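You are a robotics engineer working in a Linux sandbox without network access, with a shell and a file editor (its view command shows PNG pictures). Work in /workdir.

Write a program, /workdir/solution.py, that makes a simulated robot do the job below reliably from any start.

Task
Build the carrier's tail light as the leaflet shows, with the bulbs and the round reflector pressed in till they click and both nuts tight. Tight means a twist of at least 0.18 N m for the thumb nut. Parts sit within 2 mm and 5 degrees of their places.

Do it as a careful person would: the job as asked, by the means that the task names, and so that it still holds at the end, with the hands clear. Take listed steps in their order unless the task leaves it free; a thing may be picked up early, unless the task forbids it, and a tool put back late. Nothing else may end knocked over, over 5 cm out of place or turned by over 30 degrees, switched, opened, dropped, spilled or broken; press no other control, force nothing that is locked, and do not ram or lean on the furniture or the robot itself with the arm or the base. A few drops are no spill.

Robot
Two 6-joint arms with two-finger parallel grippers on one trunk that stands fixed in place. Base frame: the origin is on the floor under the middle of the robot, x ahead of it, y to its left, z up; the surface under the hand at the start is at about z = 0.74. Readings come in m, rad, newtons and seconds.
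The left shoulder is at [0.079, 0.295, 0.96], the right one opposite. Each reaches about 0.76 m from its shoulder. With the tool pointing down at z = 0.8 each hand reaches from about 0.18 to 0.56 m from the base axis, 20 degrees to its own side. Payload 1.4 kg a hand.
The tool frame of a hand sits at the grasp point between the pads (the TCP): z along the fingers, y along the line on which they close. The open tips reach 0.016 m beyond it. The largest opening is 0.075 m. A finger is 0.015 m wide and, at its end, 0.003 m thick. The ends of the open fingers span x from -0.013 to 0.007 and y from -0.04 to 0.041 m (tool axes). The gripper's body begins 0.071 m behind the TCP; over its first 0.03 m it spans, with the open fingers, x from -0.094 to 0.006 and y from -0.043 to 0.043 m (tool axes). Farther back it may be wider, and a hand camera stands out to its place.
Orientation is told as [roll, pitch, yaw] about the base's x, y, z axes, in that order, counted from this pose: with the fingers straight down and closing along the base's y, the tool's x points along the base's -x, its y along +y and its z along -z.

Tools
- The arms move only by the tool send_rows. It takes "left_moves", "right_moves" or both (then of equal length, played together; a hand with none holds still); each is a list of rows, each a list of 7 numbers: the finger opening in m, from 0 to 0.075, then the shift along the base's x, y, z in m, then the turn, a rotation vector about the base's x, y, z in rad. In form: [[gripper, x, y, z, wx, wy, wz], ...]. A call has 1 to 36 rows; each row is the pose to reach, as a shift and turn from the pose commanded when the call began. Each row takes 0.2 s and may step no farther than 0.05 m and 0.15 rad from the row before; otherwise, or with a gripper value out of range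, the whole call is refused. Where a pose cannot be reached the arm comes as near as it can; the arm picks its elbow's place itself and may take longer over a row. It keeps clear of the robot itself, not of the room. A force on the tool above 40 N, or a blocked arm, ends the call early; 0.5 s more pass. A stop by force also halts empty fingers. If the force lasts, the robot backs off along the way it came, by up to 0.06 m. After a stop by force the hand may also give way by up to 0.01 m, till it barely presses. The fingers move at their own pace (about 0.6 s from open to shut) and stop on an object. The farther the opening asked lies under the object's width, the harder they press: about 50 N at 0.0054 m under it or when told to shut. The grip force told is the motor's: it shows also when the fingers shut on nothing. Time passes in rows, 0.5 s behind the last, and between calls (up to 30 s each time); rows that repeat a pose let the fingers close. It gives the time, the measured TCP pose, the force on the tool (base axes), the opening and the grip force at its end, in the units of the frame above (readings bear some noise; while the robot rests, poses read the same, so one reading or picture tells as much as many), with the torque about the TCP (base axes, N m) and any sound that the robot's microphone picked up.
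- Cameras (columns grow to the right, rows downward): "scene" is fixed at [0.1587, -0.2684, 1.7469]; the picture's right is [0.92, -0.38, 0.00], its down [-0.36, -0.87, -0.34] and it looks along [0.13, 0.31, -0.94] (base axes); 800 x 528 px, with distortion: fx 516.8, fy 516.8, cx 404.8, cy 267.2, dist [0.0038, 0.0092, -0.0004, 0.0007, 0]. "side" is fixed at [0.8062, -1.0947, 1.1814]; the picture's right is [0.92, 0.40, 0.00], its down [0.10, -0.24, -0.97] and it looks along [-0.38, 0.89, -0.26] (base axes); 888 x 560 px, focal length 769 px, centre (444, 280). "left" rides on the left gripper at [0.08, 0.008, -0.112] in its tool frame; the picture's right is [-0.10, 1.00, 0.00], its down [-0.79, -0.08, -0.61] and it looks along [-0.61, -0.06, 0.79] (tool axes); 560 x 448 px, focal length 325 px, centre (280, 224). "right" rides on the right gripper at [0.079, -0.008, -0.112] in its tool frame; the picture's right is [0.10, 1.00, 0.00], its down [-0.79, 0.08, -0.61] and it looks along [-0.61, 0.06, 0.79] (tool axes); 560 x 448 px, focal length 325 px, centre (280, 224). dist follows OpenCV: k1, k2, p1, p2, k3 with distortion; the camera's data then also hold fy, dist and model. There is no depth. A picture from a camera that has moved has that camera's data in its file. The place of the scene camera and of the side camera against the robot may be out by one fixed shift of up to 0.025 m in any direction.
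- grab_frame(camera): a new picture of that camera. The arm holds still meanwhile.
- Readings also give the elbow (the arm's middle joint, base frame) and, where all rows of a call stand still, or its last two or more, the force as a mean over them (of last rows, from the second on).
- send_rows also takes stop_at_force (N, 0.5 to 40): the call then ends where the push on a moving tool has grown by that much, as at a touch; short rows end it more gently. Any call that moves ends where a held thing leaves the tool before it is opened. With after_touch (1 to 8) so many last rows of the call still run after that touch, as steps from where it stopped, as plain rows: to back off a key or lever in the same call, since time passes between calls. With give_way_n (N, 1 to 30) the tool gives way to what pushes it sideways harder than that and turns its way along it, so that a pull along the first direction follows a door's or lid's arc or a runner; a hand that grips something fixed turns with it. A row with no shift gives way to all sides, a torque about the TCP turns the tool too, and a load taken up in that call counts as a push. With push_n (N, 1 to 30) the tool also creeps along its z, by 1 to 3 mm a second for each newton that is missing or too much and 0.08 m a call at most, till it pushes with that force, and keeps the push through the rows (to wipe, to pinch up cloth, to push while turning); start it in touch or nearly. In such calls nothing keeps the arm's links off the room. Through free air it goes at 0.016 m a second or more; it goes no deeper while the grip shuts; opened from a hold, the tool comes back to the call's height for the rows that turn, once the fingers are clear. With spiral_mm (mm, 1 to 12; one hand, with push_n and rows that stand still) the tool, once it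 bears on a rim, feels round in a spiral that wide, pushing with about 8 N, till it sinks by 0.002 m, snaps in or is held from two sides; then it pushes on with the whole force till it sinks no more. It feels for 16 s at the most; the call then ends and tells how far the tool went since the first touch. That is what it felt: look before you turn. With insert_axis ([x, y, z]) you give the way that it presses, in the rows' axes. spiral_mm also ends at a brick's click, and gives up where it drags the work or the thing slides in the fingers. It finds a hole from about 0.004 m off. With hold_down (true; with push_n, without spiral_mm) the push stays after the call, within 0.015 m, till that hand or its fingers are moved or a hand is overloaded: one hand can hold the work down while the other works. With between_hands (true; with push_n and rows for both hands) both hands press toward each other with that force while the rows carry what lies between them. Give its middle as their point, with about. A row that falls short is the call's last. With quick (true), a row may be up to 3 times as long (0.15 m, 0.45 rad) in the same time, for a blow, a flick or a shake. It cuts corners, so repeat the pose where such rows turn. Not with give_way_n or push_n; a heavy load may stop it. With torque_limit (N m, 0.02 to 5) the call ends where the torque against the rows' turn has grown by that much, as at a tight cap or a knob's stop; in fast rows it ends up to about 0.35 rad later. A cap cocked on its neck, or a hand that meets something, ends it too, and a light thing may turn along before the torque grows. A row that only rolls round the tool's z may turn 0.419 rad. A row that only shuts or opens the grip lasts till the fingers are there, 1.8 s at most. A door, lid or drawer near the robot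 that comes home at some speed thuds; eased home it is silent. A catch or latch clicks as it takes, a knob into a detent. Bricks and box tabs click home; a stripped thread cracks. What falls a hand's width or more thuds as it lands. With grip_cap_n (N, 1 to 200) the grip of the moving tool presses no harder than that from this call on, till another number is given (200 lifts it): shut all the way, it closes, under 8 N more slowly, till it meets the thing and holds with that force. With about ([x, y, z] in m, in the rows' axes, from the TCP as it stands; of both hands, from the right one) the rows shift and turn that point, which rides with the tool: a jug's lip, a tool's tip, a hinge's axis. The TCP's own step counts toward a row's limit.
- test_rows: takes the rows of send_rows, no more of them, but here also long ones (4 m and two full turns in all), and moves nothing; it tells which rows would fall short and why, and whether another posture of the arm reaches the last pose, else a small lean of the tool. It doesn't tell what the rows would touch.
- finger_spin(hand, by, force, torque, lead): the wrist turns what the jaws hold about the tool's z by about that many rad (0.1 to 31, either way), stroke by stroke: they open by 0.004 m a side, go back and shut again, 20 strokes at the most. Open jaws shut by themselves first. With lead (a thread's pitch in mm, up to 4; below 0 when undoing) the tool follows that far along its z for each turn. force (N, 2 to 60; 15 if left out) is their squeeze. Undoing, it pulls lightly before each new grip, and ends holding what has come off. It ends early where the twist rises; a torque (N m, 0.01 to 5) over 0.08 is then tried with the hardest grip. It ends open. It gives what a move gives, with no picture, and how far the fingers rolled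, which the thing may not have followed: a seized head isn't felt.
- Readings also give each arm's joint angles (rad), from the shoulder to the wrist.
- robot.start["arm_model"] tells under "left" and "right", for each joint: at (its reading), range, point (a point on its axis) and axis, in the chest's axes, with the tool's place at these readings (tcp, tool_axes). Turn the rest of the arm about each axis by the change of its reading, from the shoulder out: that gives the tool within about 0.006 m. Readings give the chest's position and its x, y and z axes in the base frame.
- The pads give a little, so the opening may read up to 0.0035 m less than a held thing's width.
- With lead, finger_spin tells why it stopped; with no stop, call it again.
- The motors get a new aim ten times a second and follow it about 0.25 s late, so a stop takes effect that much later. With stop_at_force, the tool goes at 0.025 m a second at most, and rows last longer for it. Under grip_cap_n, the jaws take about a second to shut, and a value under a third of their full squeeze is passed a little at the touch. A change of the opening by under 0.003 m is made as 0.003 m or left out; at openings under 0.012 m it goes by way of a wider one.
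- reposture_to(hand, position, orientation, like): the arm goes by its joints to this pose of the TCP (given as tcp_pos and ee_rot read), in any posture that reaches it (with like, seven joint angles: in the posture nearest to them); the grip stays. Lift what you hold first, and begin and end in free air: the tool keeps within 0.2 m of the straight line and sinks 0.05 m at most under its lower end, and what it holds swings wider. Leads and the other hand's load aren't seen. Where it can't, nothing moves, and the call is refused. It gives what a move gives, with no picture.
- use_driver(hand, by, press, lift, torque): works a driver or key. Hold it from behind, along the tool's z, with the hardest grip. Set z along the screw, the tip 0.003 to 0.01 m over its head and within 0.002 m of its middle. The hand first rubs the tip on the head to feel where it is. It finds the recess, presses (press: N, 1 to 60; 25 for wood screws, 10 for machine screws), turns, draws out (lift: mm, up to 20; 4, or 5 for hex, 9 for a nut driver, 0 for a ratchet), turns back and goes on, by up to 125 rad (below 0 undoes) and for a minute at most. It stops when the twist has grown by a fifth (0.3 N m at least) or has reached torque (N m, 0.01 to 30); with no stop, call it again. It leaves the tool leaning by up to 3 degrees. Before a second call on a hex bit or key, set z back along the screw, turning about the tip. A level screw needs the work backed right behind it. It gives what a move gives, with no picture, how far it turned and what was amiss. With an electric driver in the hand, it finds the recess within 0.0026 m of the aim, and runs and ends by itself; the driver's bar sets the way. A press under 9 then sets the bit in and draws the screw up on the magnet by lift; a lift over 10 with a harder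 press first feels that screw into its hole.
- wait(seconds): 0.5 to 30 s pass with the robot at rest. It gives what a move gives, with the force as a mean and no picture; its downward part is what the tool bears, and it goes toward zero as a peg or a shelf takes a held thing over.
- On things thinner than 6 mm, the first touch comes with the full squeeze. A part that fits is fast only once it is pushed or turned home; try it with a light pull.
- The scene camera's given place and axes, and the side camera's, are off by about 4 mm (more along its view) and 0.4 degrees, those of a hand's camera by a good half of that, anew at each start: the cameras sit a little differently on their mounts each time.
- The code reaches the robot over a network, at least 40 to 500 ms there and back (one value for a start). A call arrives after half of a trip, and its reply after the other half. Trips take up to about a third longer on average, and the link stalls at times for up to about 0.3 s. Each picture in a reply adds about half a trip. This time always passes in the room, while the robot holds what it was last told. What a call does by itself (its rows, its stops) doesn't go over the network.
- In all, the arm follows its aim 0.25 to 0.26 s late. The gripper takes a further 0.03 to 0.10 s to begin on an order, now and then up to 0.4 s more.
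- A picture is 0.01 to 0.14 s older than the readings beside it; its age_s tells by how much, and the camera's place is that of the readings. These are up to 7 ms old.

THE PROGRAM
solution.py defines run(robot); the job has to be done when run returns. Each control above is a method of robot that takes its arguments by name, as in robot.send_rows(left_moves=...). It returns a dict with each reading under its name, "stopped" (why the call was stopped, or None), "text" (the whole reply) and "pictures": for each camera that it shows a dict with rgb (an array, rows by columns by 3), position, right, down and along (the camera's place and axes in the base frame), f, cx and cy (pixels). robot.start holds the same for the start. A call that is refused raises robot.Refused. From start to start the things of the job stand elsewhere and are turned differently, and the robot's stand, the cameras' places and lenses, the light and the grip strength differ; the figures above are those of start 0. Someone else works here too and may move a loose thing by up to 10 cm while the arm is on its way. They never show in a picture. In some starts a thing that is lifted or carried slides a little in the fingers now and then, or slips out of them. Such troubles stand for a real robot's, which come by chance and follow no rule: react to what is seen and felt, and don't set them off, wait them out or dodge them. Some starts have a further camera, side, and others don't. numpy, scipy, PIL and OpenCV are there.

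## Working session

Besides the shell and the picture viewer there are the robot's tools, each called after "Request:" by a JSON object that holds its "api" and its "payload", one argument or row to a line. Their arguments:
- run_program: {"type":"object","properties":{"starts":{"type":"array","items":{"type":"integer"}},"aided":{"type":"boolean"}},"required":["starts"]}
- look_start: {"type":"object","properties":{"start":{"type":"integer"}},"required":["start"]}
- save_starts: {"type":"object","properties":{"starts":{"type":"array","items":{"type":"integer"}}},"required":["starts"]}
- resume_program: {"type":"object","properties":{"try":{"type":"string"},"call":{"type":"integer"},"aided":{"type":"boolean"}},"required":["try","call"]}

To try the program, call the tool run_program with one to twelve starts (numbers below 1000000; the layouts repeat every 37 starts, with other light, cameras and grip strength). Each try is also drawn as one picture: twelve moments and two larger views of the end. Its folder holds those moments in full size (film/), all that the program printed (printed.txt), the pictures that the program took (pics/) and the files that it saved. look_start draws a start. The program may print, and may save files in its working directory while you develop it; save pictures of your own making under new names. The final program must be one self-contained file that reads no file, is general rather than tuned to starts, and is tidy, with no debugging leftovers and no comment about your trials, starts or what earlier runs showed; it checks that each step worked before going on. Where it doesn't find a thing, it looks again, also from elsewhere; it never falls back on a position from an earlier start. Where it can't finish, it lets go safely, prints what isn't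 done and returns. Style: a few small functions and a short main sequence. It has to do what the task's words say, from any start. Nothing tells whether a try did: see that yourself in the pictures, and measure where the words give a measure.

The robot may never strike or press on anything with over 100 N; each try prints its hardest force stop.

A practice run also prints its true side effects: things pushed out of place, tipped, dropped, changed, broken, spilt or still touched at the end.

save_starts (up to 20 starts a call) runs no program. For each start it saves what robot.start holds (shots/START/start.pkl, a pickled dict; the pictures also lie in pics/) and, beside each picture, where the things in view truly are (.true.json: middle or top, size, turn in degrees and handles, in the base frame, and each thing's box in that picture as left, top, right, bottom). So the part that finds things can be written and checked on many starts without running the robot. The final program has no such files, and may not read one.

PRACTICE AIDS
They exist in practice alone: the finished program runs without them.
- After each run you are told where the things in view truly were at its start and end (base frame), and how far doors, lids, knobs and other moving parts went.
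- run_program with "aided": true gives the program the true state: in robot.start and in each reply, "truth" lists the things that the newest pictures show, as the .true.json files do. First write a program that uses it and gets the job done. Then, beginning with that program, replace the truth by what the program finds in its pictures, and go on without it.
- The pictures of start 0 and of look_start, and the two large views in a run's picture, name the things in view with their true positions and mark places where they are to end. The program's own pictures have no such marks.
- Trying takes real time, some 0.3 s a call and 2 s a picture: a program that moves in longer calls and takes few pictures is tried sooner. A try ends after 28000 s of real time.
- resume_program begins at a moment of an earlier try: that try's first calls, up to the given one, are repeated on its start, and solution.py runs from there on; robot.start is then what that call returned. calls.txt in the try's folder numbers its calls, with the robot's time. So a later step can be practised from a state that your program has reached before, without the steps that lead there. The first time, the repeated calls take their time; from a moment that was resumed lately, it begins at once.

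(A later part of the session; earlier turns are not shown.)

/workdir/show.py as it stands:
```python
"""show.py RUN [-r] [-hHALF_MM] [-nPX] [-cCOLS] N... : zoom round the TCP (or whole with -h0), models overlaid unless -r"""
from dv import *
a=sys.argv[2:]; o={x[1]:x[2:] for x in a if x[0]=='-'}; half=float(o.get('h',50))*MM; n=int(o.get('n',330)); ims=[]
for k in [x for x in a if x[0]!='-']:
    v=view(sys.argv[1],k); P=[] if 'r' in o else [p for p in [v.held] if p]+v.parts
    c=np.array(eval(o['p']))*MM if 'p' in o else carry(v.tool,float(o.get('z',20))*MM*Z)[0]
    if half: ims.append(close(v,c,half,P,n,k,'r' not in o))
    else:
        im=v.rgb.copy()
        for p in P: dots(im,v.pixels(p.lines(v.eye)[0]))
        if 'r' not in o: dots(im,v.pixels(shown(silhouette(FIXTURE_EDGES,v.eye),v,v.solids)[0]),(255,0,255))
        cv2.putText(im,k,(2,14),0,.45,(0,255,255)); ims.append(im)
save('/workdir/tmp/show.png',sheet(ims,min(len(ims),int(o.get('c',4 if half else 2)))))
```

```bash
cd /workdir; cat src/b_models.py src/d_finding.py
```

```text
from a_geometry import *


# ------------------------------------------------------------------ what the things look like
# All places are in the board's frame: the origin lies on the floor under the middle of the
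# housing, x points across the housing toward the leaflet, y along it to the left.

TABLE, BOARD, HOUSING = 0.740, 0.749, 0.7626
BOARD_X, BOARD_Y = (-0.1923, 0.1361), 0.3292
SOCKETS = 0.056 * np.arange(2, -3, -1)
STUDS, THREAD_PITCH = (0.168, -0.168), 0.001
SOCKET_TOP, STUD_TOP, TAB_TOP, TAB_X = 0.7804, 0.787, 0.7635, -0.057
RACKS = ((0.027, 3), (-0.028, 2))
RACK_Y, RACK_PITCH, RACK_TOP = -0.268, 0.042, 0.759
# Where the foot of each kind of part is when it is home, from left to right.
SEATS = {'cup': [(0, y, 0.769) for y in SOCKETS], 'bulb': [(0, y, 0.769) for y in SOCKETS],
         'lens': [(0, y, 0.763) for y in SOCKETS], 'bezel': [(0, 0, 0.766)], 'nut': [(0, y, 0.775) for y in STUDS],
         'reflector': [(TAB_X, 0, 0.756)]}
BEZEL_REST = np.array([0.097, 0, 0.759])


def line_edge(a, b, outward, rounding, face):
    """Edge points, one a row: place, direction, the side face's normal, the rounding radius and,
    where the side face differs in shade from the top, its height."""
    a, b = np.array(a), np.array(b)
    count = max(2, int(norm(b - a) / (5 * MM)))
    points = a + np.outer(np.arange(count) + 0.5, b - a) / count - rounding * (outward + Z)
    return np.c_[points, np.tile([*unit(b - a), *outward, rounding, face], (count, 1))]


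def ring_edge(x, y, z, radius, face=0.0):
    """The top edge of a boss or, with a radius below zero, of a hole."""
    count = int(8 + abs(radius) / MM)
    around = (np.arange(count) + 0.5) * 2 * np.pi / count
    out = np.c_[np.cos(around), np.sin(around), 0 * around]
    return np.c_[[x, y, z] + radius * out, np.cross(Z, out), out, 0 * around, 0 * around + face]


def box_edges(x0, x1, y0, y1, z, face=0.0, rounding=0.0, corner=2 * MM):
    sides = [((x, y0 + corner, z), (x, y1 - corner, z), normal) for x, normal in ((x0, -X), (x1, X))]
    sides += [((x0 + corner, y, z), (x1 - corner, y, z), normal) for y, normal in ((y0, -Y), (y1, Y))]
    return np.vstack([line_edge(*side, rounding, face) for side in sides])


def block(x0, x1, y0, y1, top):
    """An upright solid as a row: middle, half sizes, turn, rounding radius, top, slope of the top."""
    return [(x0 + x1) / 2, (y0 + y1) / 2, (x1 - x0) / 2, (y1 - y0) / 2, 0, 0, top, 0]


def post(x, y, radius, top):
    return [x, y, 0, 0, 0, radius, top, 0]


def fixture():
    """The edges and the solids of the board with the housing in its cleats."""
    boxes = [(*BOARD_X, -BOARD_Y, BOARD_Y, BOARD)]
    boxes += [(x - 0.0142, x + 0.0142, RACK_Y - half, RACK_Y + half, RACK_TOP)
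              for x, holes in RACKS for half in [holes * RACK_PITCH / 2 - 0.0037]]
    for side in (1, -1):
        boxes += [(*sorted([0.034 * s, 0.0425 * s]), *sorted([0.0841 * side, 0.1575 * side]), 0.7536)
                  for s in (1, -1)]
        boxes += [(-0.0193, 0.0193, *sorted([0.187 * side, 0.1957 * side]), 0.7536)]
    housing, tab = (-0.033, 0.033, -0.186, 0.186, HOUSING), (-0.079, -0.028, -0.025, 0.025, 0.755)
    posts = [(0, y, SOCKET_TOP, 0.011) for y in SOCKETS] + [(0, y, STUD_TOP, 0.002) for y in STUDS]
    posts += [(TAB_X, 0, TAB_TOP, 0.0107), (-0.093, -0.27, 0.758, 0.01)]
    posts += [(0.0901 - 0.072 * (k // 2), 0.302 - 0.068 * (k % 2), 0.7505, 0.0104) for k in range(5)]
    holes = [(0, y, SOCKET_TOP, -0.0077) for y in SOCKETS] + [(TAB_X, 0, TAB_TOP, -0.0045)]
    holes += [(x, RACK_Y + RACK_PITCH * (k - (n - 1) / 2), RACK_TOP, -0.0077) for x, n in RACKS for k in range(n)]
    edges = [box_edges(*box, face=box[4] - BOARD or BOARD - TABLE) for box in boxes]
    edges += [box_edges(-0.1907, -0.1773, -0.055, 0.055, BOARD, face=1)]
    edges += [box_edges(*housing, 0, 3 * MM, 6 * MM), box_edges(*tab, 0, 2 * MM, 4 * MM)]
    edges += [ring_edge(x, y, z, r, face=z - BOARD + 4 * MM) for x, y, z, r in posts + holes]
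    rails = [(0.0685, 0.1245, y - 0.0035, y + 0.0035, BEZEL_REST[2]) for y in (0.085, -0.085)]
    solids = [block(*box) for box in boxes + rails + [housing, tab]] + [post(x, y, max(r, 5 * MM), z) for x, y, z, r in posts]
    return np.vstack(edges), np.array(solids)


FIXTURE_EDGES, FIXTURE_SOLIDS = fixture()
# The table, and the space that the tray of cloths and the folded shirt take beside the board.
FURNITURE = [block(-2, 2, -2, 2, TABLE), block(0.028, 0.32, 0.367, 0.8, 0.782), block(0.06, 0.3, 0.41, 0.8, 0.88),
             block(0.025, 0.38, -0.8, -0.367, 0.772)]


def silhouette(edges, eye):
    """Those edge points that show as one clear line, with their directions."""
    sight = unit(eye - edges[:, :3])
    facing = dot(sight, edges[:, 6:9])
    clear = (facing < 0) | (facing * edges[:, 10] > 0.008 * norm(eye - edges[:, :3]))
    edges, sight = edges[clear], sight[clear]
    out = unit(np.cross(edges[:, 3:6], sight))
    out *= np.sign(dot(out, edges[:, 6:9] + Z))[:, None]
    return edges[:, :3] + out * edges[:, 9:10], edges[:, 3:6]


def distance(points, solids):
    """From each point to each solid; below zero inside."""
    x, y, half_x, half_y, yaw, radius, top, slope = solids.T.astype(np.float32)
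    points = points[..., None, :].astype(np.float32)
    dx, dy, c, s = points[..., 0] - x, points[..., 1] - y, np.cos(yaw), np.sin(yaw)
    u, v = abs(c * dx + s * dy) - half_x, abs(c * dy - s * dx) - half_y
    beside = np.sqrt(np.maximum(u, 0) ** 2 + np.maximum(v, 0) ** 2) + np.minimum(np.maximum(u, v), 0) - radius
    above = (points[..., 2] - top - slope * (c * dx + s * dy)) / np.sqrt(1 + slope ** 2)
    return np.where((beside > 0) & (above > 0), np.sqrt(beside ** 2 + above ** 2), np.maximum(beside, above))


def hidden(points, eye, solids):
    """Whether a solid stands between the eye and each point."""
    steps = np.r_[2, 4, 7, 11, 16, 23, 31, 40, 52, 66, 85:400:25] * MM
    rays = points[:, None] + steps[:, None] * unit(eye - points)[:, None]
    inside = (rays[..., 2] < solids[:, 6].max(initial=0)) & (steps < norm(eye - points)[:, None])
    inside[inside] = (distance(rays[inside], solids) < -0.3 * MM).any(1)
    return inside.any(1)


def ground(points):
    on_board = (BOARD_X[0] < points[..., 0]) & (points[..., 0] < BOARD_X[1]) & (abs(points[..., 1]) < BOARD_Y)
    return np.where(on_board, BOARD, TABLE)


class Shape:
    """A turned part. Its section runs from the foot round the outside to the top, as
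    (radius, height) in mm, with a third number where the corner shows as a line."""

    def __init__(self, *section):
        self.section = np.array([corner[:2] for corner in section]) * MM
        self.marked = [len(corner) > 2 for corner in section]
        self.radius, self.height = self.section.max(0)
        self.inside = np.zeros((400, 400), np.uint8)
        cv2.fillPoly(self.inside, [np.round(self.section * 4000).astype(np.int32) + [0, 1]], 1)

    @lru_cache(maxsize=None)
    def outline(self, degrees):
        """The points and directions of its lines, seen from the x side, so far off its axis."""
        eye = self.height / 2 * Z + 0.2 * (np.sin(degrees * DEG) * X + np.cos(degrees * DEG) * Z)
        runs = np.roll(self.section, -1, 0) - self.section
        normals = unit(runs[:, ::-1] * [1, -1])
        points, directions, sources = [], [], []
        for k, (r, z) in enumerate(self.section):
            ring = ring_edge(0, 0, z, r)
            before, after = (dot(eye - ring[:, :3], n[0] * ring[:, 6:9] + n[1] * Z) > 0 for n in normals[[k - 1, k]])
            convex = normals[k - 1] @ runs[k] < 0
            shows = (r > 0) & ((convex & (before != after)) | (self.marked[k] & before & after))
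            points += [*ring[shows, :3]]
            directions += [*ring[shows, 3:6]]
            cosine = (r - normals[k, 1] * (eye[2] - z) / max(normals[k, 0], 1e-9)) / max(eye[0], 1e-9)
            if normals[k, 0] > 0 and abs(cosine) < 1:
                count = int(norm(runs[k]) / (3 * MM) + 0.5)
                for side, i in itertools.product((1, -1), range(count)):
                    plane = np.array([[cosine, side * np.sqrt(1 - cosine ** 2), 0], Z])
                    points.append((self.section[k] + runs[k] * (i + 0.5) / count) @ plane)
                    directions.append(unit(runs[k]) @ plane)
            sources += [k] * (len(points) - len(sources))
        points, directions = np.array(points), np.array(directions)
        rays = points[:, None] + np.arange(1, 60, 0.7)[:, None] * MM * unit(eye - points)[:, None]
        cells = np.clip(np.stack([rays[..., 2] * 4000 + 1.5, norm(rays[..., :2]) * 4000 + 1.5]), 0, 399).astype(int)
        seen = self.inside[cells[0], cells[1]].sum(1) < 3
        points, directions, sources = points[seen], directions[seen], np.array(sources)[seen]
        sight = unit(points - eye)
        normals = unit(np.cross(directions, sight))
        gaps = 0.2 * (sight[:, None] - sight)
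        alike = (norm(gaps) < 3 * MM) & (abs(dot(gaps, normals)) < 1.2 * MM) & (abs(normals @ normals.T) > 0.9)
        single = ~(alike & (sources[:, None] < sources)).any(1)
        return points[single], directions[single]


SHAPES = {
    'cup': Shape((11.6, 0, 1), (14.3, 0, 1), (14.3, 7, 1), (18.1, 15, 1), (18.1, 22, 1), (16, 22, 1), (16, 15), (11.8, 7)),
    'bulb': Shape((0, 0), (6.3, 0), (7.2, 1), (7.2, 15, 1), (9.3, 16), (9.3, 29), (7.6, 33), (4, 35.2), (0, 36)),
    'lens': Shape((21, 0, 1), (26.4, 0), (26.4, 2.7, 1), (23.6, 2.7), (22.5, 46.5, 1), (0, 48), (0, 45), (21, 45)),
    'nut': Shape((3.3, 0, 1), (7, 0, 1), (7, 8, 1), (12.2, 8, 1), (12.2, 19, 1), (3, 19, 1)),
    'reflector': Shape((0, 0), (4, 0), (4, 8), (20, 8), (20, 17, 1), (17.5, 17, 1), (0, 18)),
}


class Bezel:
    """The flat frame; its own x runs across it and its origin is in the middle of its underside."""
    width, length, height, radius = 0.058, 0.3666, 0.009, 0.185
    edges = np.vstack([box_edges(-width / 2, width / 2, -length / 2, length / 2, height, height, corner=12 * MM)]
                      + [ring_edge(0, y, 0.009, -0.0242, 0.009) for y in SOCKETS]
                      + [ring_edge(0, y, 0.009, -0.0033, 0.009) for y in STUDS])


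class Leaflet:
    """The leaning sheet; its origin is in the middle of its foot."""
    width, length, height, radius = 0.15, 0.42, 0.258, 0.25
    edges = box_edges(0, 0.298, -0.21, 0.21, 0, face=1)
    edges[:, :9] = (edges[:, :9].reshape(-1, 3) @ turn(Y, -60 * DEG)[:3, :3].T).reshape(-1, 9)


SHAPES.update(bezel=Bezel(), leaflet=Leaflet())


@dataclass(eq=False)
class Part:
    kind: str
    pose: np.ndarray
    colour: str = ''
    seated: bool = False
    mishaps: int = 0
    doubted: bool = False

    @property
    def shape(self):
        return SHAPES[self.kind]

    @property
    def axis(self):
        return self.pose[:3, 2]

    @property
    def middle(self):
        return self.pose[:3, 3] + self.axis * self.shape.height / 2

    @property
    def marks(self):
        """The points of its foot that have to come over their places."""
        return carry(self.pose, np.outer([1, -1], SOCKETS[0] * Y) if self.kind == 'bezel' else 0 * X)

    @property
    def near_seat(self):
        return norm((self.pose[:3, 3] - SEATS[self.kind])[:, :2]).min() < 0.015

    def at(self, pose):
        return replace(self, pose=pose)

    def lines(self, eye):
        if self.kind in ('bezel', 'leaflet'):
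            pose = self.pose
            points, directions = silhouette(self.shape.edges, carry(inverse(pose), eye)[0])
        else:
            pose = frame(self.pose[:3, 3], self.axis, eye - self.middle)
            points, directions = self.shape.outline(2 * round(angle(unit(eye - self.middle), self.axis) / DEG / 2))
        return carry(pose, points), directions @ pose[:3, :3].T

    def balls(self):
        """Points on its skin, as balls of no size."""
        if self.kind == 'bezel':
            points = self.shape.edges[::6, :3] * [1, 1, 0]
        else:
            rims = self.shape.section[cv2.convexHull(self.shape.section.astype(np.float32), returnPoints=False)[:, 0]]
            points = np.vstack([ring_edge(0, 0, z, r)[::3, :3] for r, z in rims if r])
        return np.c_[carry(self.pose, points), np.zeros(len(points))]

    def solid(self):
        shape, (x, y, z) = self.shape, self.middle
        yaw = np.arctan2(*self.pose[1::-1, 0])
        if self.kind == 'bezel':
            return [x, y, shape.width / 2, shape.length / 2, yaw, 0, z + shape.height / 2, 0]
        if self.kind == 'leaflet':
            x, y, _ = carry(self.pose, shape.width / 2 * X)[0]
            return [x, y, shape.width / 2, shape.length / 2, yaw, 0, z, shape.height / shape.width]
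        flat = norm(self.axis[:2])
        top = self.pose[2, 3] + (shape.section @ [flat, self.axis[2]]).max()
        length = max(flat * shape.height / 2 - 0.4 * flat * shape.radius, 0)
        return [x, y, length, 0, np.arctan2(*self.axis[1::-1]), shape.radius, top, 0]


# The finger by its height along the tool: z, x of its back edge, thickness (mm).
FINGER = np.array([(16, -6, 3), (11, -11, 3.7), (5, -17, 5), (-3, -24, 7), (-10, -30, 9), (-17, -36, 11), (-25, -43, 13),
                   (-33, -50, 15.5), (-40, -56, 18), (-45, -66, 20), (-50, -77, 22), (-56, -88, 24), (-71, -94, 27)]) * MM
WRIST_MOTOR = np.array([(35, 0, -74, 37), (66, 0, -74, 37)]) * MM  # as balls that ride with the wrist's bend
BODY_POINTS = np.array(list(itertools.product(np.linspace(-94, 6, 4), np.linspace(-43, 43, 5), (-71, -101)))) * MM


def finger_points(opening, side):
    return np.array([(x, side * (opening / 2 + share * thick), z) for z, back, thick in FINGER
                     for x, share in ((back, 0), (back, 0.5), (back, 1), (back / 2, 1), (7 * MM, 0), (7 * MM, 1))])


def hand_balls(opening):
    """The hand as balls (x, y, z, radius) in the tool's frame."""
    skin = np.vstack([finger_points(opening, 1), finger_points(opening, -1), BODY_POINTS])
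    camera = [(88, y, -123, 17) for y in (-8, 8)] + [(x, 0, -124, 10) for x in (15, 35, 55)]
    wrist = [(-44, 0, -125, 34), (-44, 0, -170, 45), (-80, 0, -175, 40), (-44, 0, -215, 45)]
    return np.vstack([np.c_[skin, np.zeros(len(skin))], np.array(camera + wrist) * MM])
from c_vision import *


# ------------------------------------------------------------------ finding the loose parts

# The tilts (degrees) at which each kind of part can rest, on the flat or across the board's edge.
RESTS = {'cup': (0, 24, 72, 180), 'bulb': (0, 90), 'lens': (0, 14, 93, 180), 'nut': (0, 60, 90, 180),
         'reflector': (0, 25, 180), 'bezel': (-30, -12, 0, 12, 30)}
BEZEL_LEVELS = (BOARD, BEZEL_REST[2], SEATS['lens'][0][2] + SHAPES['lens'].height)
# Kind and colour in the order of the search: their number, and the circles (height, radius) that they show.
KIT = {('bezel', ''): (1, []),
       ('lens', 'red'): (3, [(48, 22.5)]), ('lens', 'orange'): (1, [(48, 22.5)]), ('lens', 'white'): (1, [(48, 22.5)]),
       ('reflector', 'red'): (1, [(17, 19)]), ('nut', 'brass'): (2, [(17, 12)]),
       ('bulb', 'white'): (5, [(10, 9.7), (27, 9.7)]), ('cup', 'chrome'): (5, [(22, 17), (14, 14)])}


def ramp(value, low, high):
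    return np.clip((value - low) / (high - low), 0, 1)


@lru_cache(maxsize=20)
def colour_cue(view, colour, radius):
    """For each pixel, how much it looks like part of a thing of this colour and size, from 0 to 1."""
    red, green, blue = np.moveaxis(view.smooth.astype(np.float32) + 5, -1, 0)
    redness, yellowness = 1 - green / red, 1 - blue / green
    if colour == 'red':
        return ramp(redness, 0.55, 0.65)
    if colour == 'orange':
        return ramp(yellowness, 0.5, 0.65) * ramp(redness, 0.2, 0.3) * ramp(redness, 0.7, 0.6)
    if colour == 'brass':
        return ramp(yellowness - redness, 0.12, 0.25) * ramp(redness, 0.45, 0.35) * ramp(redness, -0.12, -0.04)
    if colour == 'white':
        width = np.ones(int(3 * radius * view.f / max(view.eye[2] - BOARD, 0.12)), np.uint8)
        around = cv2.morphologyEx(np.where(view.open, blue, 260), cv2.MORPH_OPEN, np.outer(width, width))
        return ramp(blue / around, 1.07, 1.27) * ramp(yellowness, 0.22, 0.15)
    return ramp(redness, 0.55, 0.45)


def resting(kind, place, tilt, heading):
    """The part with its middle over the place and its lowest point as high as the place."""
    shape, pose = SHAPES[kind], turn(Z, heading) @ turn(Y, tilt)
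    if kind == 'bezel':
        return Part(kind, shift(place + abs(np.sin(tilt)) * shape.width / 2 * Z) @ pose)
    pose[:3, 3] = place - pose[:3, 2] * shape.height / 2
    pose[2, 3] = place[2] + (shape.section @ [np.sin(tilt), -np.cos(tilt)]).max()
    return Part(kind, pose)


def rests(part):
    """The ways in which the part may lie about where it is: in a seat, or on each of the levels there."""
    kind, place = part.kind, part.middle
    yield from (Part(kind, shift(seat)) for seat in SEATS[kind] if norm((place - seat)[:2]) < 0.02)
    under = FIXTURE_SOLIDS[distance(place * [1, 1, 0], FIXTURE_SOLIDS) < 0]
    levels = {*ground(place + ring_edge(0, 0, 0, 12 * MM)[:, :3]), *under[under[:, 2] > 0.01, 6]}
    tilts = RESTS[kind] + ((75, 105) if kind == 'bulb' and len(levels) > 1 else ())
    for level, tilt in itertools.product(BEZEL_LEVELS if kind == 'bezel' else levels, np.array(tilts) * DEG):
        if kind == 'bezel':
            headings = np.arctan2(*part.pose[1::-1, 0]) + np.arange(-4, 5) * DEG
        else:
            headings = np.linspace(0, 2 * np.pi, 1 + int(20 * np.sin(tilt) + 0.5), endpoint=False)
        yield from (resting(kind, np.r_[place[:2], level], tilt, heading) for heading in headings)


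def rest_doubt(part):
    """How far a part that was guessed so may be off: hardly in tilt if it stands square."""
    tilt = 1 if abs(part.axis[2]) > 0.995 else 5
    return doubt_of(np.array([3, 3, 0.5 + 0.4 * tilt]), np.array([tilt, tilt, 10]))


def worth(view, points):
    """How good the view is for each of these points; zero where it doesn't show them."""
    sight = view.eye - points
    return view.sees(points) * unit(sight)[..., 2] ** 2 / (norm(sight) + 0.1) ** 2


def best_views(views, place, solids, count=4):
    around = place + 15 * MM * np.array([0 * X, X, -X, Y, -Y])
    worths = [(worth(view, around) * ~hidden(around, view.eye, solids)).mean() for view in views]
    return [views[k] for k in np.argsort(worths)[::-1][:count] if worths[k] > 0.25 * max(worths)]


def likeness(part, views, offsets=np.zeros((1, 3)), solids=None, every=1):
    """How well the part's lines lie along the views' edges if it is shifted by each offset: the mean
    (up to 1), and the sum of what each point has over chance."""
    total, count = 0, 3
    for view in views:
        points, directions = (rows[::every] for rows in part.lines(view.eye))
        seen = slice(None) if solids is None else ~hidden(points, view.eye, solids)
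        pixels, normals = view.project(points[seen], directions[seen])
        moved = pixels[:, None] + view.pixels(part.middle + offsets) - view.pixels(part.middle)
        x, y = np.moveaxis(np.clip(moved + 0.5, 0, np.array(view.open.shape[::-1]) - 1).astype(int), -1, 0)
        total += (view.broad_edges if every > 1 else view.edges)[y, x, direction_index(normals)[:, None]].sum(0) / 100
        count += 0.8 * view.open[y, x].sum(0, dtype=int) + 0.2 * len(pixels)
    return total / count, total - 0.2 * count


def best_shifts(parts, views, offsets):
    """Each part shifted to where it fits the views best; the best first."""
    scores = np.array([likeness(part, views, offsets, every=2)[1] for part in parts])
    return [parts[k].at(shift(offsets[scores[k].argmax()]) @ parts[k].pose) for k in np.argsort(-scores.max(1))]


def colour_share(part, views):
    """How much of the part's coloured end has that colour in the views."""
    size = part.shape
    core = carry(part.pose, np.vstack([ring_edge(0, 0, z * size.height, size.radius / 2)[:, :3] for z in (0.6, 0.85)]))
    shares = [view.sample(colour_cue(view, part.colour, size.radius), view.pixels(core))[view.sees(core)] for view in views]
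    return np.concatenate([[0], *shares]).mean()


def sunk(part):
    """Whether the part would be inside the board or something fixed on it."""
    low = part.middle[2] < 0.772 and part.kind not in ('bezel', 'reflector')
    return low and distance(part.middle, FIXTURE_SOLIDS).min() < 5.5 * MM


def belief(part, views, solids=None):
    """How sure it is that the part lies so, up to 1, and the weight of that evidence."""
    colour = ramp(colour_share(part, views), -0.1, 0.4) if part.colour else 1
    return np.ravel(likeness(part, views, solids=solids)) * colour * (not sunk(part))


def identify(part, views, solids):
    """The belief in, and the pose of, the part as it fits best near where it is thought to be."""
    if part.kind != 'bezel':
        views = best_views(views, part.middle + part.shape.height / 2 * Z, solids)
        solids = solids[distance(part.middle, solids) < 0.09]
    if not views:
        return 0, part
    guesses, steps = [part, *(part.at(rest.pose) for rest in rests(part))], np.arange(-12, 13, 2) * MM
    guesses = [part, *best_shifts(guesses, views, grid(steps, steps, 0))[:6]]
    parts = [fit_part(guess, views, rest_doubt(guess), solids, (4, 3, 2, 2)) for guess in guesses]
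    best = max(parts, key=lambda option: belief(option, views, solids)[1] * (1.3 if option.axis[2] > 0.997 else 1))
    return belief(best, views, solids)[0], best


def promise(kind, colour, places, views, known):
    """For each place, how much the views show a round thing there, of this size and colour and not yet known."""
    around = np.arange(16) * np.pi / 8
    rays, ways = np.c_[np.cos(around), np.sin(around)], np.arange(16) % 8
    circles = np.array(KIT[kind, colour][1]) * MM
    rims, cores, weights = np.zeros((3, len(circles), len(places))) + np.array([0, 0, 0.5])[:, None, None]
    for view in views:
        new = view.open.copy()
        for part in known:
            view.blot(new, part.lines(view.eye)[0], 2)
        cue = cv2.blur(colour_cue(view, colour, SHAPES[kind].radius) * new, (7, 7))
        edges = cv2.GaussianBlur(view.broad_edges.astype(np.float32) * new[..., None], (0, 0), 1.0) / 100
        for k, (height, radius) in enumerate(circles):
            seen = view.sample(new, view.pixels(places + height * Z)) > 0
            points = places[seen] + height * Z
            pixels, weight = view.pixels(points)[:, None], worth(view, points)
            spokes = rays * (radius * view.f / norm(view.eye - points))[:, None, None]
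            x, y = np.moveaxis(np.clip(pixels + spokes + 0.5, 0, np.array(new.shape[::-1]) - 1).astype(int), -1, 0)
            rims[k, seen] += weight * edges[y, x, ways].mean(1)
            cores[k, seen] += weight * view.sample(cue, pixels + spokes[:, ::4] / 2).mean(1)
            weights[k, seen] += weight
    return (np.maximum(rims, 0) * cores / weights ** 2).max(0)


def apart(part, others):
    return all(distance(part.middle, np.array([other.solid()]))[0] > 4 * MM for other in others)


def search(kind, colour, places, views, known, tries):
    """The parts of one kind and colour that may lie at the places, with the belief in each; the surest first."""
    solids = np.array([*FIXTURE_SOLIDS, *(part.solid() for part in known)])
    if kind == 'bezel':
        xs, ys = np.arange(-0.17, 0.24, 0.004), np.arange(-0.14, 0.14, 0.004)
        views = sorted(views, key=lambda view: -worth(view, places[::50]).mean())[:6]
        guesses = [find_flat(kind, views, xs, ys, z, np.arange(-40, 41, 2)) for z in BEZEL_LEVELS]
        return [max((identify(guess, views, solids) for guess in guesses), key=lambda option: option[0])]
    hope, options, found = promise(kind, colour, places, views, known), [], []
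    while len(options) < tries and hope.max() > 0.02:
        place = places[hope.argmax()]
        hope[norm(places - place) < 0.6 * SHAPES[kind].radius + 0.012] = 0
        options.append(identify(replace(resting(kind, place, 0, 0), colour=colour), views, solids))
    for score, part in sorted(options, key=lambda option: -option[0]):
        if score > 0.15 and apart(part, known + [other for _, other in found]):
            found.append((score, part))
    return found


def find_flat(kind, views, xs, ys, z, turns):
    """The leaflet or the bezel, standing at one of these places and turns, fitted to the views."""
    options = []
    for spin in turn(Z, turns * DEG):
        places, score = grid(xs, ys, z), 0
        for view in views:
            points, directions = (rows[::4] for rows in Part(kind, shift(places.mean(0)) @ spin).lines(view.eye))
            ways = direction_index(view.project(points, directions)[1])
            score += sum(view.sample(view.broad_edges[..., k], view.pixels(places + point - places.mean(0))).astype(int)
                         for k, point in zip(ways, points))
        options.append((score.max(), shift(places[score.argmax()]) @ spin))
    guess = Part(kind, max(options, key=lambda option: option[0])[1])
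    return fit_part(guess, views, doubt_of(np.array([5, 5, 1]), np.array([0.3, 0.3, 2])), FIXTURE_SOLIDS)
```

```bash
cd /workdir; cat src/e_arm.py; cat dev/log.py dev/x.py; cat sm.sh f.sh tt.sh
```

```text
from d_finding import *


# ------------------------------------------------------------------ one arm, calibrated as it goes

WIDE = 0.075
# How the true joint angles differ from their readings: joint, cause, expected size and its spread (mrad).
JOINT_ERRORS = [(1, 'zero', 3, 4), (2, 'zero', 1.5, 3), (3, 'zero', 0, 45), (4, 'zero', 0, 35), (5, 'zero', 0, 45),
                (1, 'load', 1.0, 0.3), (2, 'load', 1.4, 0.4), (3, 'load', 5.7, 1.5), (4, 'load', 0.6, 0.4),
                (3, 'slack', 2.3, 0.8), (4, 'slack', 2.8, 0.8), (3, 'angle', -0.8, 1), (4, 'angle', -2.3, 1),
                (0, 'way', -1.9, 0.5), (4, 'way', -1, 0.4), *((joint, 'here', 0, 1.2) for joint in range(6))]
FIRST_DOUBT = np.diag(np.r_[18, 18, 6, 6, 8, 15, 2.5, 2.5, 3, 3, 3, 3, [error[3] for error in JOINT_ERRORS]] * MM) ** 2
JOINT_NOISE = np.array([0.9, 0.6, 0.6, 0.7, 0.7, 0.7]) * MM
FRICTION = np.array([3.0, 6.0, 6.0, 3.5, 2.5, 3.0]) * MM
STRETCH = np.array([0, 0.5, 1, 0.5, 0, 0])  # changes the reach alone
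GIVE = np.array([12.5, 13.5, 14, 105, 101, 100]) * MM  # rad for each N m on a joint


class Trouble(Exception):
    """A step did not go as meant."""


class Arm:
    """Knows where its tool truly is. Its unknowns (the place of its shoulder, its camera's mount,
    the errors of its joints) are learnt from each picture of the board by a Kalman filter."""

    def __init__(self, robot, name):
        self.robot, self.name, self.side = robot, name, SIDES[name]
        self.base = np.eye(4)
        self.reply, self.opening = robot.start, WIDE
        self.mount = inverse(self.reading()) @ camera_pose(robot.start['pictures'][name])
        self.errors = np.r_[0, 0, 0, 0, -20, 0, np.zeros(6), [error[2] for error in JOINT_ERRORS]] * MM
        self.doubt = FIRST_DOUBT
        self.q = self.aim = joints(self.reading(), self.side)
        self.way, self.sounds = np.zeros(6), []

    def read(self, what):
        return np.array(self.reply[f'{self.name}_{what}'])

    def reading(self):
        roll, pitch, yaw = self.read('ee_rot')
        return shift(self.read('tcp_pos')) @ turn(Z, yaw) @ turn(Y, pitch) @ turn(X, roll) @ DOWN

    def _causes(self, q):
        """How much each of the joint errors turns each joint."""
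        poses = links(q, self.side)
        places, axes = poses[:6, :3, 3], np.einsum('kij,kj->ki', poses[:6, :3, :3], JOINT_AXES)
        masses = [(1, 1.0, places[1:3].mean(0)), (2, 0.8, places[2:4].mean(0)), (3, 0.4, places[4]),
                  (5, 0.8, carry(poses[6], np.array([-0.044, 0, -0.11]))[0])]
        load = sum(dot(np.cross(at - places, -9.8 * kg * Z), axes) * (np.arange(6) <= link) for link, kg, at in masses)
        causes = dict(zero=np.ones(6), here=np.ones(6), load=load, slack=np.tanh(10 * load), angle=q, way=self.way)
        return np.array([np.eye(6)[joint] * causes[cause][joint] for joint, cause, _, _ in JOINT_ERRORS]).T

    def _stand(self):
        shoulder = shift(SHOULDER * [1, self.side, 1])
        return nudge(self.base @ shoulder, self.errors[:6]) @ inverse(shoulder)

    def _fold(self, q):
        """A nearly straight arm falls short of its readings, the more the larger its wrist's errors are:
        it reaches as far as with an elbow bend of hypot(bend, fold / bend)."""
        wrist, swing, roll = self.errors[14:17]
        return abs(1.8 * wrist * np.cos(q[..., 0]) + (1.1 * swing - 0.4 * roll) * np.sin(q[..., 0]))

    def _links(self, q=None):
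        q = self.q if q is None else q
        bend = np.maximum(q[..., 2], 0.1)
        short = np.multiply.outer(np.hypot(bend, self._fold(q) / bend) - bend, STRETCH)
        return self._stand() @ links(q + short + self._causes(q.reshape(-1, 6)[-1]) @ self.errors[12:], self.side)

    def tool(self, q=None):
        """Where the tool truly is, now or at these joint readings."""
        return self._links(q)[6]

    def wrist(self, q):
        return self._stand() @ links(q + self._causes(self.q) @ self.errors[12:], self.side)[3]

    def camera(self):
        """The camera's pose in the tool's frame."""
        return nudge(self.mount, self.errors[6:12])

    def solve(self, tools):
        """The joint readings at which the tool has these poses; for many at once, to a degree or so."""
        true = joints(inverse(self._stand()) @ tools, self.side)
        q = true - self._causes(self.q) @ self.errors[12:]
        if q.ndim == 1:
            q = true - self._causes(q) @ self.errors[12:]
        square, fold = q[..., 2] ** 2 / 2, self._fold(q)
        bend = np.sqrt(np.maximum(square + np.sqrt(np.maximum(square ** 2 - fold ** 2, 0)), fold))
        return q + np.multiply.outer(bend - q[..., 2], STRETCH)

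    def freedom(self, q):
        """For rows of joint readings, how far (rad) they keep from the joints' ends, from full stretch and,
        by a like measure, from the robot's body."""
        bend = q[:, 2] - self._fold(q) / np.maximum(q[:, 2], 0.01)
        freedom = np.minimum(np.minimum(q - JOINT_MIN, JOINT_MAX - q).min(1), 0.15 * (bend - 0.14))
        freedom[freedom > 0] = np.minimum(freedom[freedom > 0], 8 * (body_gap(q[freedom > 0], self.side) - 5 * MM))
        return freedom

    def look(self, solids, held=None):
        """A picture with its camera's true pose; view.located tells whether the board confirmed it."""
        poses = self._links()
        tool, prior = poses[6], poses[6] @ self.camera()
        view = View(self.robot.grab_frame(camera=self.name)['pictures'][self.name], prior)
        width = self.read('grip_width')
        for points in (finger_points(width, 1), finger_points(width, -1), BODY_POINTS + 10 * MM * Z):
            view.blot(view.open, carry(tool, points), 5)
        past_hand = view.open.copy()
        if held:
            view.blot(view.open, held.at(tool @ held.pose).lines(view.eye)[0], 5)

        def spins(axes, about):
            return np.c_[np.cross(axes, view.eye - about), axes].T

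        by_joint = spins(np.einsum('kij,kj->ki', poses[:6, :3, :3], JOINT_AXES), poses[:6, :3, 3])
        by_mount = np.kron(np.eye(2), tool[:3, :3])
        effect = np.c_[np.eye(6)[:, :3], spins(np.eye(3), poses[0, :3, 3]), by_mount, by_joint @ self._causes(self.q)]
        noise = (by_joint * JOINT_NOISE ** 2) @ by_joint.T + doubt_of(0.3, 0.05)
        for known in (self.doubt, self.doubt + 0.15 * FIRST_DOUBT):
            doubt = effect @ known @ effect.T + noise
            spread = locate_camera(view, doubt, solids)
            view.located = spread is not None
            if view.located:
                gain = known @ effect.T @ inverse(doubt)
                self.errors = self.errors + gain @ between(prior, view.pose)
                self.doubt = known - gain @ (doubt - spread) @ gain.T
                break
        view.open, view.tool = past_hand, view.pose @ inverse(self.camera())
        return view

    def note(self, reply):
        """Takes in the readings after a call."""
        self.reply, before = reply, self.q
        self.sounds += [line for line in reply['text'].splitlines() if 'heard' in line]
        self.q = joints(self.reading(), self.side)
        self.way = np.clip(self.way + (self.q - before) / (3 * MM), -1, 1)
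        kept = np.r_[np.ones(len(self.errors) - 6), np.full(6, np.exp(-abs(self.q - before).max() / 0.3))]
        self.errors, self.doubt = kept * self.errors, np.outer(kept, kept) * self.doubt + (1 - kept ** 2) * FIRST_DOUBT
        stretch = np.diff(ramp(np.array([before[2], self.q[2]]), 0.95, 0.3))
        outward = 1.5 * MM * stretch * np.array([np.cos(self.q[0]), np.sin(self.q[0])])
        self.doubt[:2, :2] += np.outer(outward, outward)  # the readings of a stretched arm are less true
        return reply

    def send(self, path, **options):
        """Aims the joints at each row of path in turn."""
        aims = [self.aim]
        for q in path:
            step = between(*links(np.array([aims[-1], q]), self.side)[6])
            aims += [*np.linspace(aims[-1], q, int(max(norm(step[:3]) / 0.047, norm(step[3:]) / 0.14)) + 2)[1:]]
        for first in range(0, len(aims) - 1, 36):
            now, *poses = links(np.array(aims[first:first + 37]), self.side)[6]
            rows = [[self.opening, *map(float, between(now, pose))] for pose in poses]
            reply = self.note(self.robot.send_rows(**{f'{self.name}_moves': rows}, **options))
            self.aim = aims[first + len(rows)]
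            if reply['stopped'] or 'out of reach' in reply['text']:
                self.aim = self.q
                raise Trouble(reply['stopped'] or 'a pose was out of reach')

    def follow(self, stops, pace=1.0, lead=0.0):
        """Takes the joints through the stops, aiming a little ahead of them against friction."""
        stops = np.array([self.q, *stops])
        dense = np.vstack([np.linspace(a, b, 12, endpoint=False) for a, b in zip(stops, stops[1:])] + [stops[-1]])
        tools = links(dense, self.side)[6]
        steps = np.array([between(a, b) for a, b in zip(tools, tools[1:])])
        sizes = [norm(steps[:, :3]) / 0.04, norm(steps[:, 3:]) / 0.125, abs(np.diff(dense, axis=0)).max(1) / 0.14]
        sinking = -steps[:, 2] / 0.015 * (tools[1:, 2, 3] < 0.86)  # gently, in case something stands there
        rows = np.r_[0, np.cumsum(np.maximum(np.max(sizes, 0) / pace, sinking) + 1e-9)]
        marks = np.linspace(0, rows[-1], int(rows[-1]) + 2)
        path = np.array([np.interp(marks, rows, joint) for joint in dense.T]).T
        ways = np.clip(self.way + np.diff(path, axis=0) * len(path) / (3 * MM), -1, 1)
        self.send(path[1:] + FRICTION * ways + lead)

    def fly(self, stops):
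        """Follows the stops through free air and comes to rest, where the joints lie close to their aim."""
        self.follow(stops)
        for _ in range(4):
            before = self.q
            if abs(self.aim - before).max() > 0.025:
                self.note(self.robot.wait(seconds=0.5))
            if abs(self.q - before).max() < 0.004:
                break
        held_up = (self.tool() - self.tool(self.aim))[2, 3] > 12 * MM
        self.aim = self.q + np.clip(self.aim - self.q, -1.5 * FRICTION, 1.5 * FRICTION)
        if held_up:
            self.slide(20 * MM * Z, 0.3)
            raise Trouble('the hand met something on its way')

    def slide(self, step, pace=0.12):
        """Shifts the tool slowly in a straight line."""
        lead = np.clip(self.aim - self.q - FRICTION * self.way, -1.5 * FRICTION, 1.5 * FRICTION)
        self.follow([self.solve(shift(step * part) @ self.tool()) for part in (0.5, 1)], pace, lead)

    def _levers(self, points):
        """How points of the hand shift as each joint turns."""
        poses = self._links()
        axes = np.einsum('kij,kj->ki', poses[:6, :3, :3], JOINT_AXES)
        return np.cross(axes[:, None], carry(poses[6], points) - poses[:6, None, :3, 3])

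    def height(self, points, targets):
        return (carry(self.tool(), points) - targets)[:, 2].mean()

    def centre(self, points, targets):
        """Brings points of the hand right over their targets, by the wrist alone, which has the least friction."""
        for _ in range(6):
            miss = (targets - carry(self.tool(), points))[:, :2]
            there = norm(miss).max() < 0.5 * MM + 0.03 * max(self.height(points, targets) - 6 * MM, 0)
            if there or abs(self.aim - self.q)[3:].max() > 0.05:  # or held back
                break
            step = np.r_[0, 0, 0, np.linalg.lstsq(self._levers(points)[3:, :, :2].reshape(3, -1).T, miss.ravel())[0]]
            slack = np.sign(step) * np.maximum(FRICTION - np.sign(step) * (self.aim - self.q), 0)
            self.send([self.aim + (abs(step) > MM) * (0.7 * slack + np.clip(0.9 * step, -0.04, 0.04))])

    def approach(self, points, targets):
        """Lowers points of the hand to their targets in short steps, centring them after each.
        Gives the height at which they stay over the targets."""
        stalls = 0
        for steps_left in range(10, -1, -1):
            self.centre(points, targets)
            height = self.height(points, targets)
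            if -3 * MM < height < 1.5 * MM or stalls > 1 or not steps_left:
                return height
            shares = np.ceil(height / (12 * MM)) if height > 0 else 3  # turning back, the arm overshoots
            self.slide((0.5 * MM - height) / shares * Z)
            stalls += 0 < height - MM < self.height(points, targets)

    def press(self, tool, point, force):
        """Lets a point of the hand push down with this force, without drifting from that pose."""
        aim = self.solve(tool) - GIVE * self._levers(point)[:, 0, 2] * force
        self.send([*np.linspace(self.aim, aim, int(abs(aim - self.aim).max() / 0.025) + 2)[1:], aim])

    def relax(self):
        """Stops pushing on what the hand touches."""
        self.send([self.q + np.clip(self.aim - self.q, -FRICTION / 2, FRICTION / 2)])

    def grip(self, opening, **options):
        self.opening = float(np.clip(opening, 0, WIDE))
        self.send([self.aim] * 2, **options)
        return float(self.read('grip_width'))
import os, pickle, re, time, traceback, sys
np.set_printoptions(precision=1, suppress=True, linewidth=200)
os.makedirs('views', exist_ok=True); os.makedirs('ck', exist_ok=True)
TRACE = open('trace.txt', 'w', buffering=1)
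CALLS = [0]; TRUTH = [None]; ORIGIN = [None]; LAGS = open('lags.txt', 'w', buffering=1)
def tr(*a): print(*a, file=TRACE)
def mm(v): return '[' + ' '.join('%.1f' % (1e3 * x) for x in v) + ']'
def ps(p): return '%s%s ax(%.1f %.1f)' % (p.kind, mm(p.pose[:3, 3]), *np.arcsin(p.axis[:2]) / DEG)
class Counted:
    def __init__(s, robot): s.r, s.start, s.Refused, s.bench = robot, robot.start, robot.Refused, None
    def __getattr__(s, name):
        def call(**kw):
            reply = getattr(s.r, name)(**kw); CALLS[0] += 1
            if reply.get('truth'): TRUTH[0] = reply['truth']
            if name != 'grab_frame' and 'clock' in reply:
                h = kw.get('hand') or ('left' if 'left_moves' in kw else 'right' if 'right_moves' in kw else s.bench.arm.name if s.bench and s.bench.arm else 'right')
                rows = kw.get(h + '_moves', [])
                opts = {k: (v if isinstance(v, (str, bool)) else np.round(v, 2).tolist()) for k, v in kw.items() if not k.endswith('_moves')}
                extra = [l for l in reply['text'].split('\n') if not re.match(r'(clock|left_|right_|chest|truth|\w+ joints allow)', l)]
                tr(' #%d %.0fs %s %s n%d %s %s tcp%s F%s T%.2f w%.1f/%.0f' % (CALLS[0], reply['clock'], name[:6], h[0], len(rows), mm(rows[-1][1:4]) if rows else '', opts or '', mm(reply[h + '_tcp_pos']), np.array(reply[h + '_contact_force']), reply[h + '_ft_torque'][2], 1e3 * reply[h + '_grip_width'], reply[h + '_gripper_force']), re.sub(r'the force on the tool changed by as much as was asked; the commanded pose now lies[^|]*', 'TOUCH ', ' | '.join(extra))[:400])
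            return reply
        return call
_look = Arm.look
def look_logged(self, solids, held=None):
    prior = self.tool() @ self.camera()
    v = _look(self, solids, held)
    v.number = CALLS[0]
    pickle.dump(dict(png=cv2.imencode('.jpg', v.rgb, [1, 97])[1], open=cv2.imencode('.png', v.open)[1], f=v.f, centre=v.centre, pose=v.pose, tool=v.tool, located=v.located, arm=self.name, q=self.q, errors=self.errors, width=float(self.read('grip_width')), held=held and (held.kind, held.pose), prior=prior, clock=self.reply['clock'], truth=TRUTH[0], solids=solids,
        parts=[(p.kind, p.pose, p.colour, p.seated) for p in self.robot.bench.parts]), open('views/%d.pkl' % v.number, 'wb'))
    tr(' #%d look %s' % (v.number, self.name[0]), 'ok' if v.located else 'UNLOCATED', 'tool', mm(v.tool[:3, 3]), 'corr', mm((v.tool - prior @ inverse(self.camera()))[:3, 3]), 'n', len(getattr(v, 'found', ())), '%.2f' % (np.sum(getattr(v, 'found', 0)) / max(1, len(getattr(v, 'found', ())))))
    return v
Arm.look = look_logged
class Keep(pickle.Pickler):
    def persistent_id(s, o): return 'robot' if isinstance(o, Counted) else None
def checkpoint(bench, label='', **extra):
    Keep(open('ck/%d.pkl' % CALLS[0], 'wb')).dump((CALLS[0], plain(bench), dict(extra, origin=ORIGIN[0]))); tr('CHECKPOINT', CALLS[0], label, 'cpu %.0f' % time.process_time())
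def plain(b):
    P = lambda p: p and (p.kind, p.pose, p.colour, p.seated, p.mishaps)
    arms = [{k: v for k, v in vars(a).items() if k != 'robot'} for a in b.arms]
    for a in arms: a['reply'] = {k: v for k, v in a['reply'].items() if k != 'pictures'}
    return dict(arms=arms, arm=b.arm and b.arms.index(b.arm), held=P(b.held), parts=[P(p) for p in b.parts], room=b.room, grasp=b.grasp and (b.grasp.width, b.grasp.tool))
def open_bench(robot, resume=None):
    robot = Counted(robot)
    if not resume:
        ORIGIN[0] = next((np.array(t['centre']) * [1, 1, 0] - [.097, 0, 0] for t in robot.start.get('truth', []) if t['name'] == 'lens bezel'), np.zeros(3))
        robot.bench = Bench(robot); return robot.bench
    CALLS[0], d, extra = pickle.load(open(resume, 'rb'))
    b = robot.bench = Bench.__new__(Bench); b.robot = robot; b.arms = []
    for a in d['arms']:
        arm = Arm.__new__(Arm); vars(arm).update(a, robot=robot); b.arms.append(arm); arm.aim = a.get('aim', a['q'] + a.get('lag', 0))
    b.arm = None if d['arm'] is None else b.arms[d['arm']]
    b.held = d['held'] and Part(*d['held']); b.parts = [Part(*p) for p in d['parts']]; b.room = d['room']; b.grasp = d.get('grasp') and Plan(0, b.arm, None, *d['grasp'], None); b.snags = []; b.extra = extra; ORIGIN[0] = extra.get('origin', np.array([.373, .02, 0]))
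    return b
def true_near(b, point, kind=''):
    o = ORIGIN[0]
    T = [dict(t, at=np.array(t['centre']) - o) for t in TRUTH[0] or []]
    return ['%s%s t%d z%s' % (t['name'].split()[-1], mm(t['at']), t['tilt'], t['foot_top_z']) for t in T if norm(t['at'] - point) < .035 and t['name'].endswith(kind)]
_send = Arm.send
def send_logged(self, path, **o):
    q0, a0 = self.q, self.aim; r = _send(self, path, **o)
    print(CALLS[0], self.side, len(path), sys._getframe(1).f_code.co_name, sys._getframe(2).f_code.co_name, *np.r_[q0, a0, self.aim, self.q].round(5), file=LAGS); return r
Arm.send = send_logged
_watch = Bench.watch
def watch_logged(b, v):
    old = {p for p in b.parts if p.doubted}; _watch(b, v)
    for p in b.parts:
        if p.doubted and p not in old: tr('   DOUBT', p.kind, mm(p.middle), true_near(b, p.middle, p.kind))
Bench.watch = watch_logged
import builtins
def print(*a, **k):
    builtins.print(*a, **k)
    if 'file' not in k:
        tr('PRINT', *a)
        if sys.exc_info()[0] not in (None, Trouble, TimeUp): tr('BUG', traceback.format_exc())
def after(b, part):
    v = b.look(); q = fit_part(part, [v], doubt_of(1, 2), b.solids(part)); tr('   after', ps(q), 'belief %.2f' % belief(q, [v], b.solids(part))[0], true_near(b, part.middle, part.kind))
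def off_truth(w):
    d = min([norm(np.array(t['centre']) - ORIGIN[0] - w.middle) for t in TRUTH[0] or [] if t['name'].endswith(w.kind)] or [0])
    return 'OFF %.1f' % (1e3 * d) if d > 2.7 * MM else ''
_in_hand = in_hand
def in_hand(b, *a):
    old = b.held.middle; v = _in_hand(b, *a); w = b.held.at(v.tool @ b.held.pose)
    tr('   in hand', ps(b.held), 'moved', mm(b.held.middle - old), 'belief %.2f' % likeness(w, [v], solids=b.solids())[0][0], off_truth(w), 'mid', mm(w.middle), 'tilt %.0f' % (angle(w.axis, Z) / DEG), true_near(b, w.middle, w.kind))
    if CHEAT and off_truth(w):
        c = min([np.array(t['centre']) - ORIGIN[0] for t in TRUTH[0] if t['name'].endswith(w.kind)], key=lambda c: norm(c - w.middle))
        if norm(c - w.middle) < .015: b.held.pose = inverse(v.tool) @ shift(c - w.middle) @ w.pose
    return v
CHEAT = False
_approach = Arm.approach
def approach_logged(self, p, t):
    r = _approach(self, p, t); tr('   approached', mm(t[0]), 'miss', *map(mm, carry(self.tool(), p) - t)); return r
Arm.approach = approach_logged
_touch_down = touch_down
def touch_down(b, t):
    before = b.holding().marks - t; r = _touch_down(b, t); tr('   touched down from', *map(mm, before), 'miss', *map(mm, b.holding().marks - t), 'BLOCKED' if r > 3 * MM else ''); return r
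_plan = plan
def plan(b, p, s):
    w = _plan(b, p, s); tr('PLAN', ps(p), p.colour, '->', ps(w.goal), w.arm.name, 'cost %.1f lean %.0f width %.0f' % (w.cost, np.arctan2(w.hold[0, 2], -w.hold[2, 2]) / DEG, 1e3 * w.width), 'tool z', w.tool[:3, 2].round(2).tolist()); return w
_identify = identify; LAST = [None]
def identify(*a, **k):
    LAST[0] = _identify(*a, **k); return LAST[0]
_examine = Bench.examine
def examine_logged(b, part):
    old = part.middle; r = _examine(b, part); s, p = LAST[0]
    tr('   examined' if r else '   EXAMINE FAILED', p.kind, p.colour, mm(p.middle), 'tilt %.0f' % (angle(p.axis, Z) / DEG), 'belief %.2f' % s, 'moved %.1f' % (1e3 * norm(p.middle - old)), true_near(b, old, part.kind)); return r
Bench.examine = examine_logged
_likeness = likeness
def likeness(*a, **k):
    r = _likeness(*a, **k)
    if sys._getframe(1).f_code.co_name == 'take': tr('   hover belief %s %.2f' % (a[0].kind, r[0][0]), mm(a[0].middle))
    return r
_find_missing = Bench.find_missing
def find_missing_logged(b, near=None):
    old = list(b.parts); tr('FIND', near is not None and mm(near)); _find_missing(b, near)
    tr('FOUND', *['%s%s' % (p.kind, mm(p.middle)) for p in b.parts if p not in old][:3], 'missing', [s for s in KIT if b.missing(*s)])
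Bench.find_missing = find_missing_logged
_next_part = next_part
def next_part(b, seats):
    checkpoint(b, seats[0].kind + str(len(seats)))
    if time.time() - T0 > LIMIT: raise TimeUp
    return _next_part(b, seats)
class TimeUp(BaseException): pass
T0, LIMIT = time.time(), 5000
_insert = insert
def insert(b, seat):
    n = CALLS[0]; _insert(b, seat); tr('   inserted', seat.kind, 'calls', CALLS[0] - n)
_slide = Arm.slide
def slide_logged(self, step, *a):
    _slide(self, step, *a); f = sys._getframe(1)
    if f.f_code.co_name == 'insert': l = f.f_locals; tr('   step', mm(step[2:]), 'to mouth', *map(mm, l['bench'].holding().marks - l['places'] - l['mouth']))
Arm.slide = slide_logged
_tighten = tighten
def tighten(*a):
    r = _tighten(*a); tr('   TWIST %.2f' % r); return r
_init = Bench.__init__
def init_logged(b, robot):
    _init(b, robot); robot.bench = b
Bench.__init__ = init_logged
_run = run
def run(robot):
    robot = Counted(robot)
    ORIGIN[0] = next((np.array(t['centre']) * [1, 1, 0] - [.097, 0, 0] for t in robot.start.get('truth', []) if t['name'] == 'lens bezel'), np.zeros(3))
    try: _run(robot)
    except TimeUp: print('time up')
    import resource; tr('END calls', CALLS[0], 'cpu %.0f real %.0f' % (time.process_time(), time.time() - T0), 'MB', resource.getrusage(0).ru_maxrss // 1024)
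def resume(robot, path, kinds=None):
    b = open_bench(robot, path)
    todo = [s for s in leaflet_seats() if (not kinds or s.kind in kinds) and not any(p.seated and p.kind == s.kind and norm(p.middle - s.middle) < .01 for p in b.parts)]
    try: build(b, todo); withdraw(b)
    except TimeUp: print('time up')
    tr('END', [s.kind for s in todo])
#!/bin/bash
# sm.sh NNN: the notable events of each try of a batch
for d in /workdir/runs/$1_*; do echo "== $(basename $d) $(grep '^END' $d/trace.txt)"; grep -n 'BUG\|PRINT\|FAILED\|BLOCKED\|OFF \|^FIND \[\|missing \[(\|heard: [^s]\|stopped\|out of reach' $d/trace.txt | grep -v 'nut tightened' | cut -c1-${2:-170} | head -${3:-14}; done
#!/bin/bash
# f.sh RUN from,to [width]: those lines of the trace without the plain calls
sed -n "$2p" /workdir/runs/$1/trace.txt | grep -v '^ #[0-9]* [0-9]*s \(send_r\|wait\).*/[-0-9]* $' | grep -v ' look . ok' | cut -c1-${3:-210}; echo
#!/bin/bash
# tt.sh RUN [width]: trace without the plain calls
grep -v '^ #[0-9]* [0-9]*s \(send_r\|wait\).*/[-0-9]* $' /workdir/runs/$1/trace.txt | grep -v ' look . ok' | cut -c1-${2:-200}
```

```bash
cd /workdir; ./py show.py 039_start78 -h45 587 589 591; ls runs | tail -12
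```

```text
037_start31
038_start86
039_start74
039_start75
039_start76
039_start77
039_start78
039_start79
039_start81
039_start82
039_start84
039_start85
```

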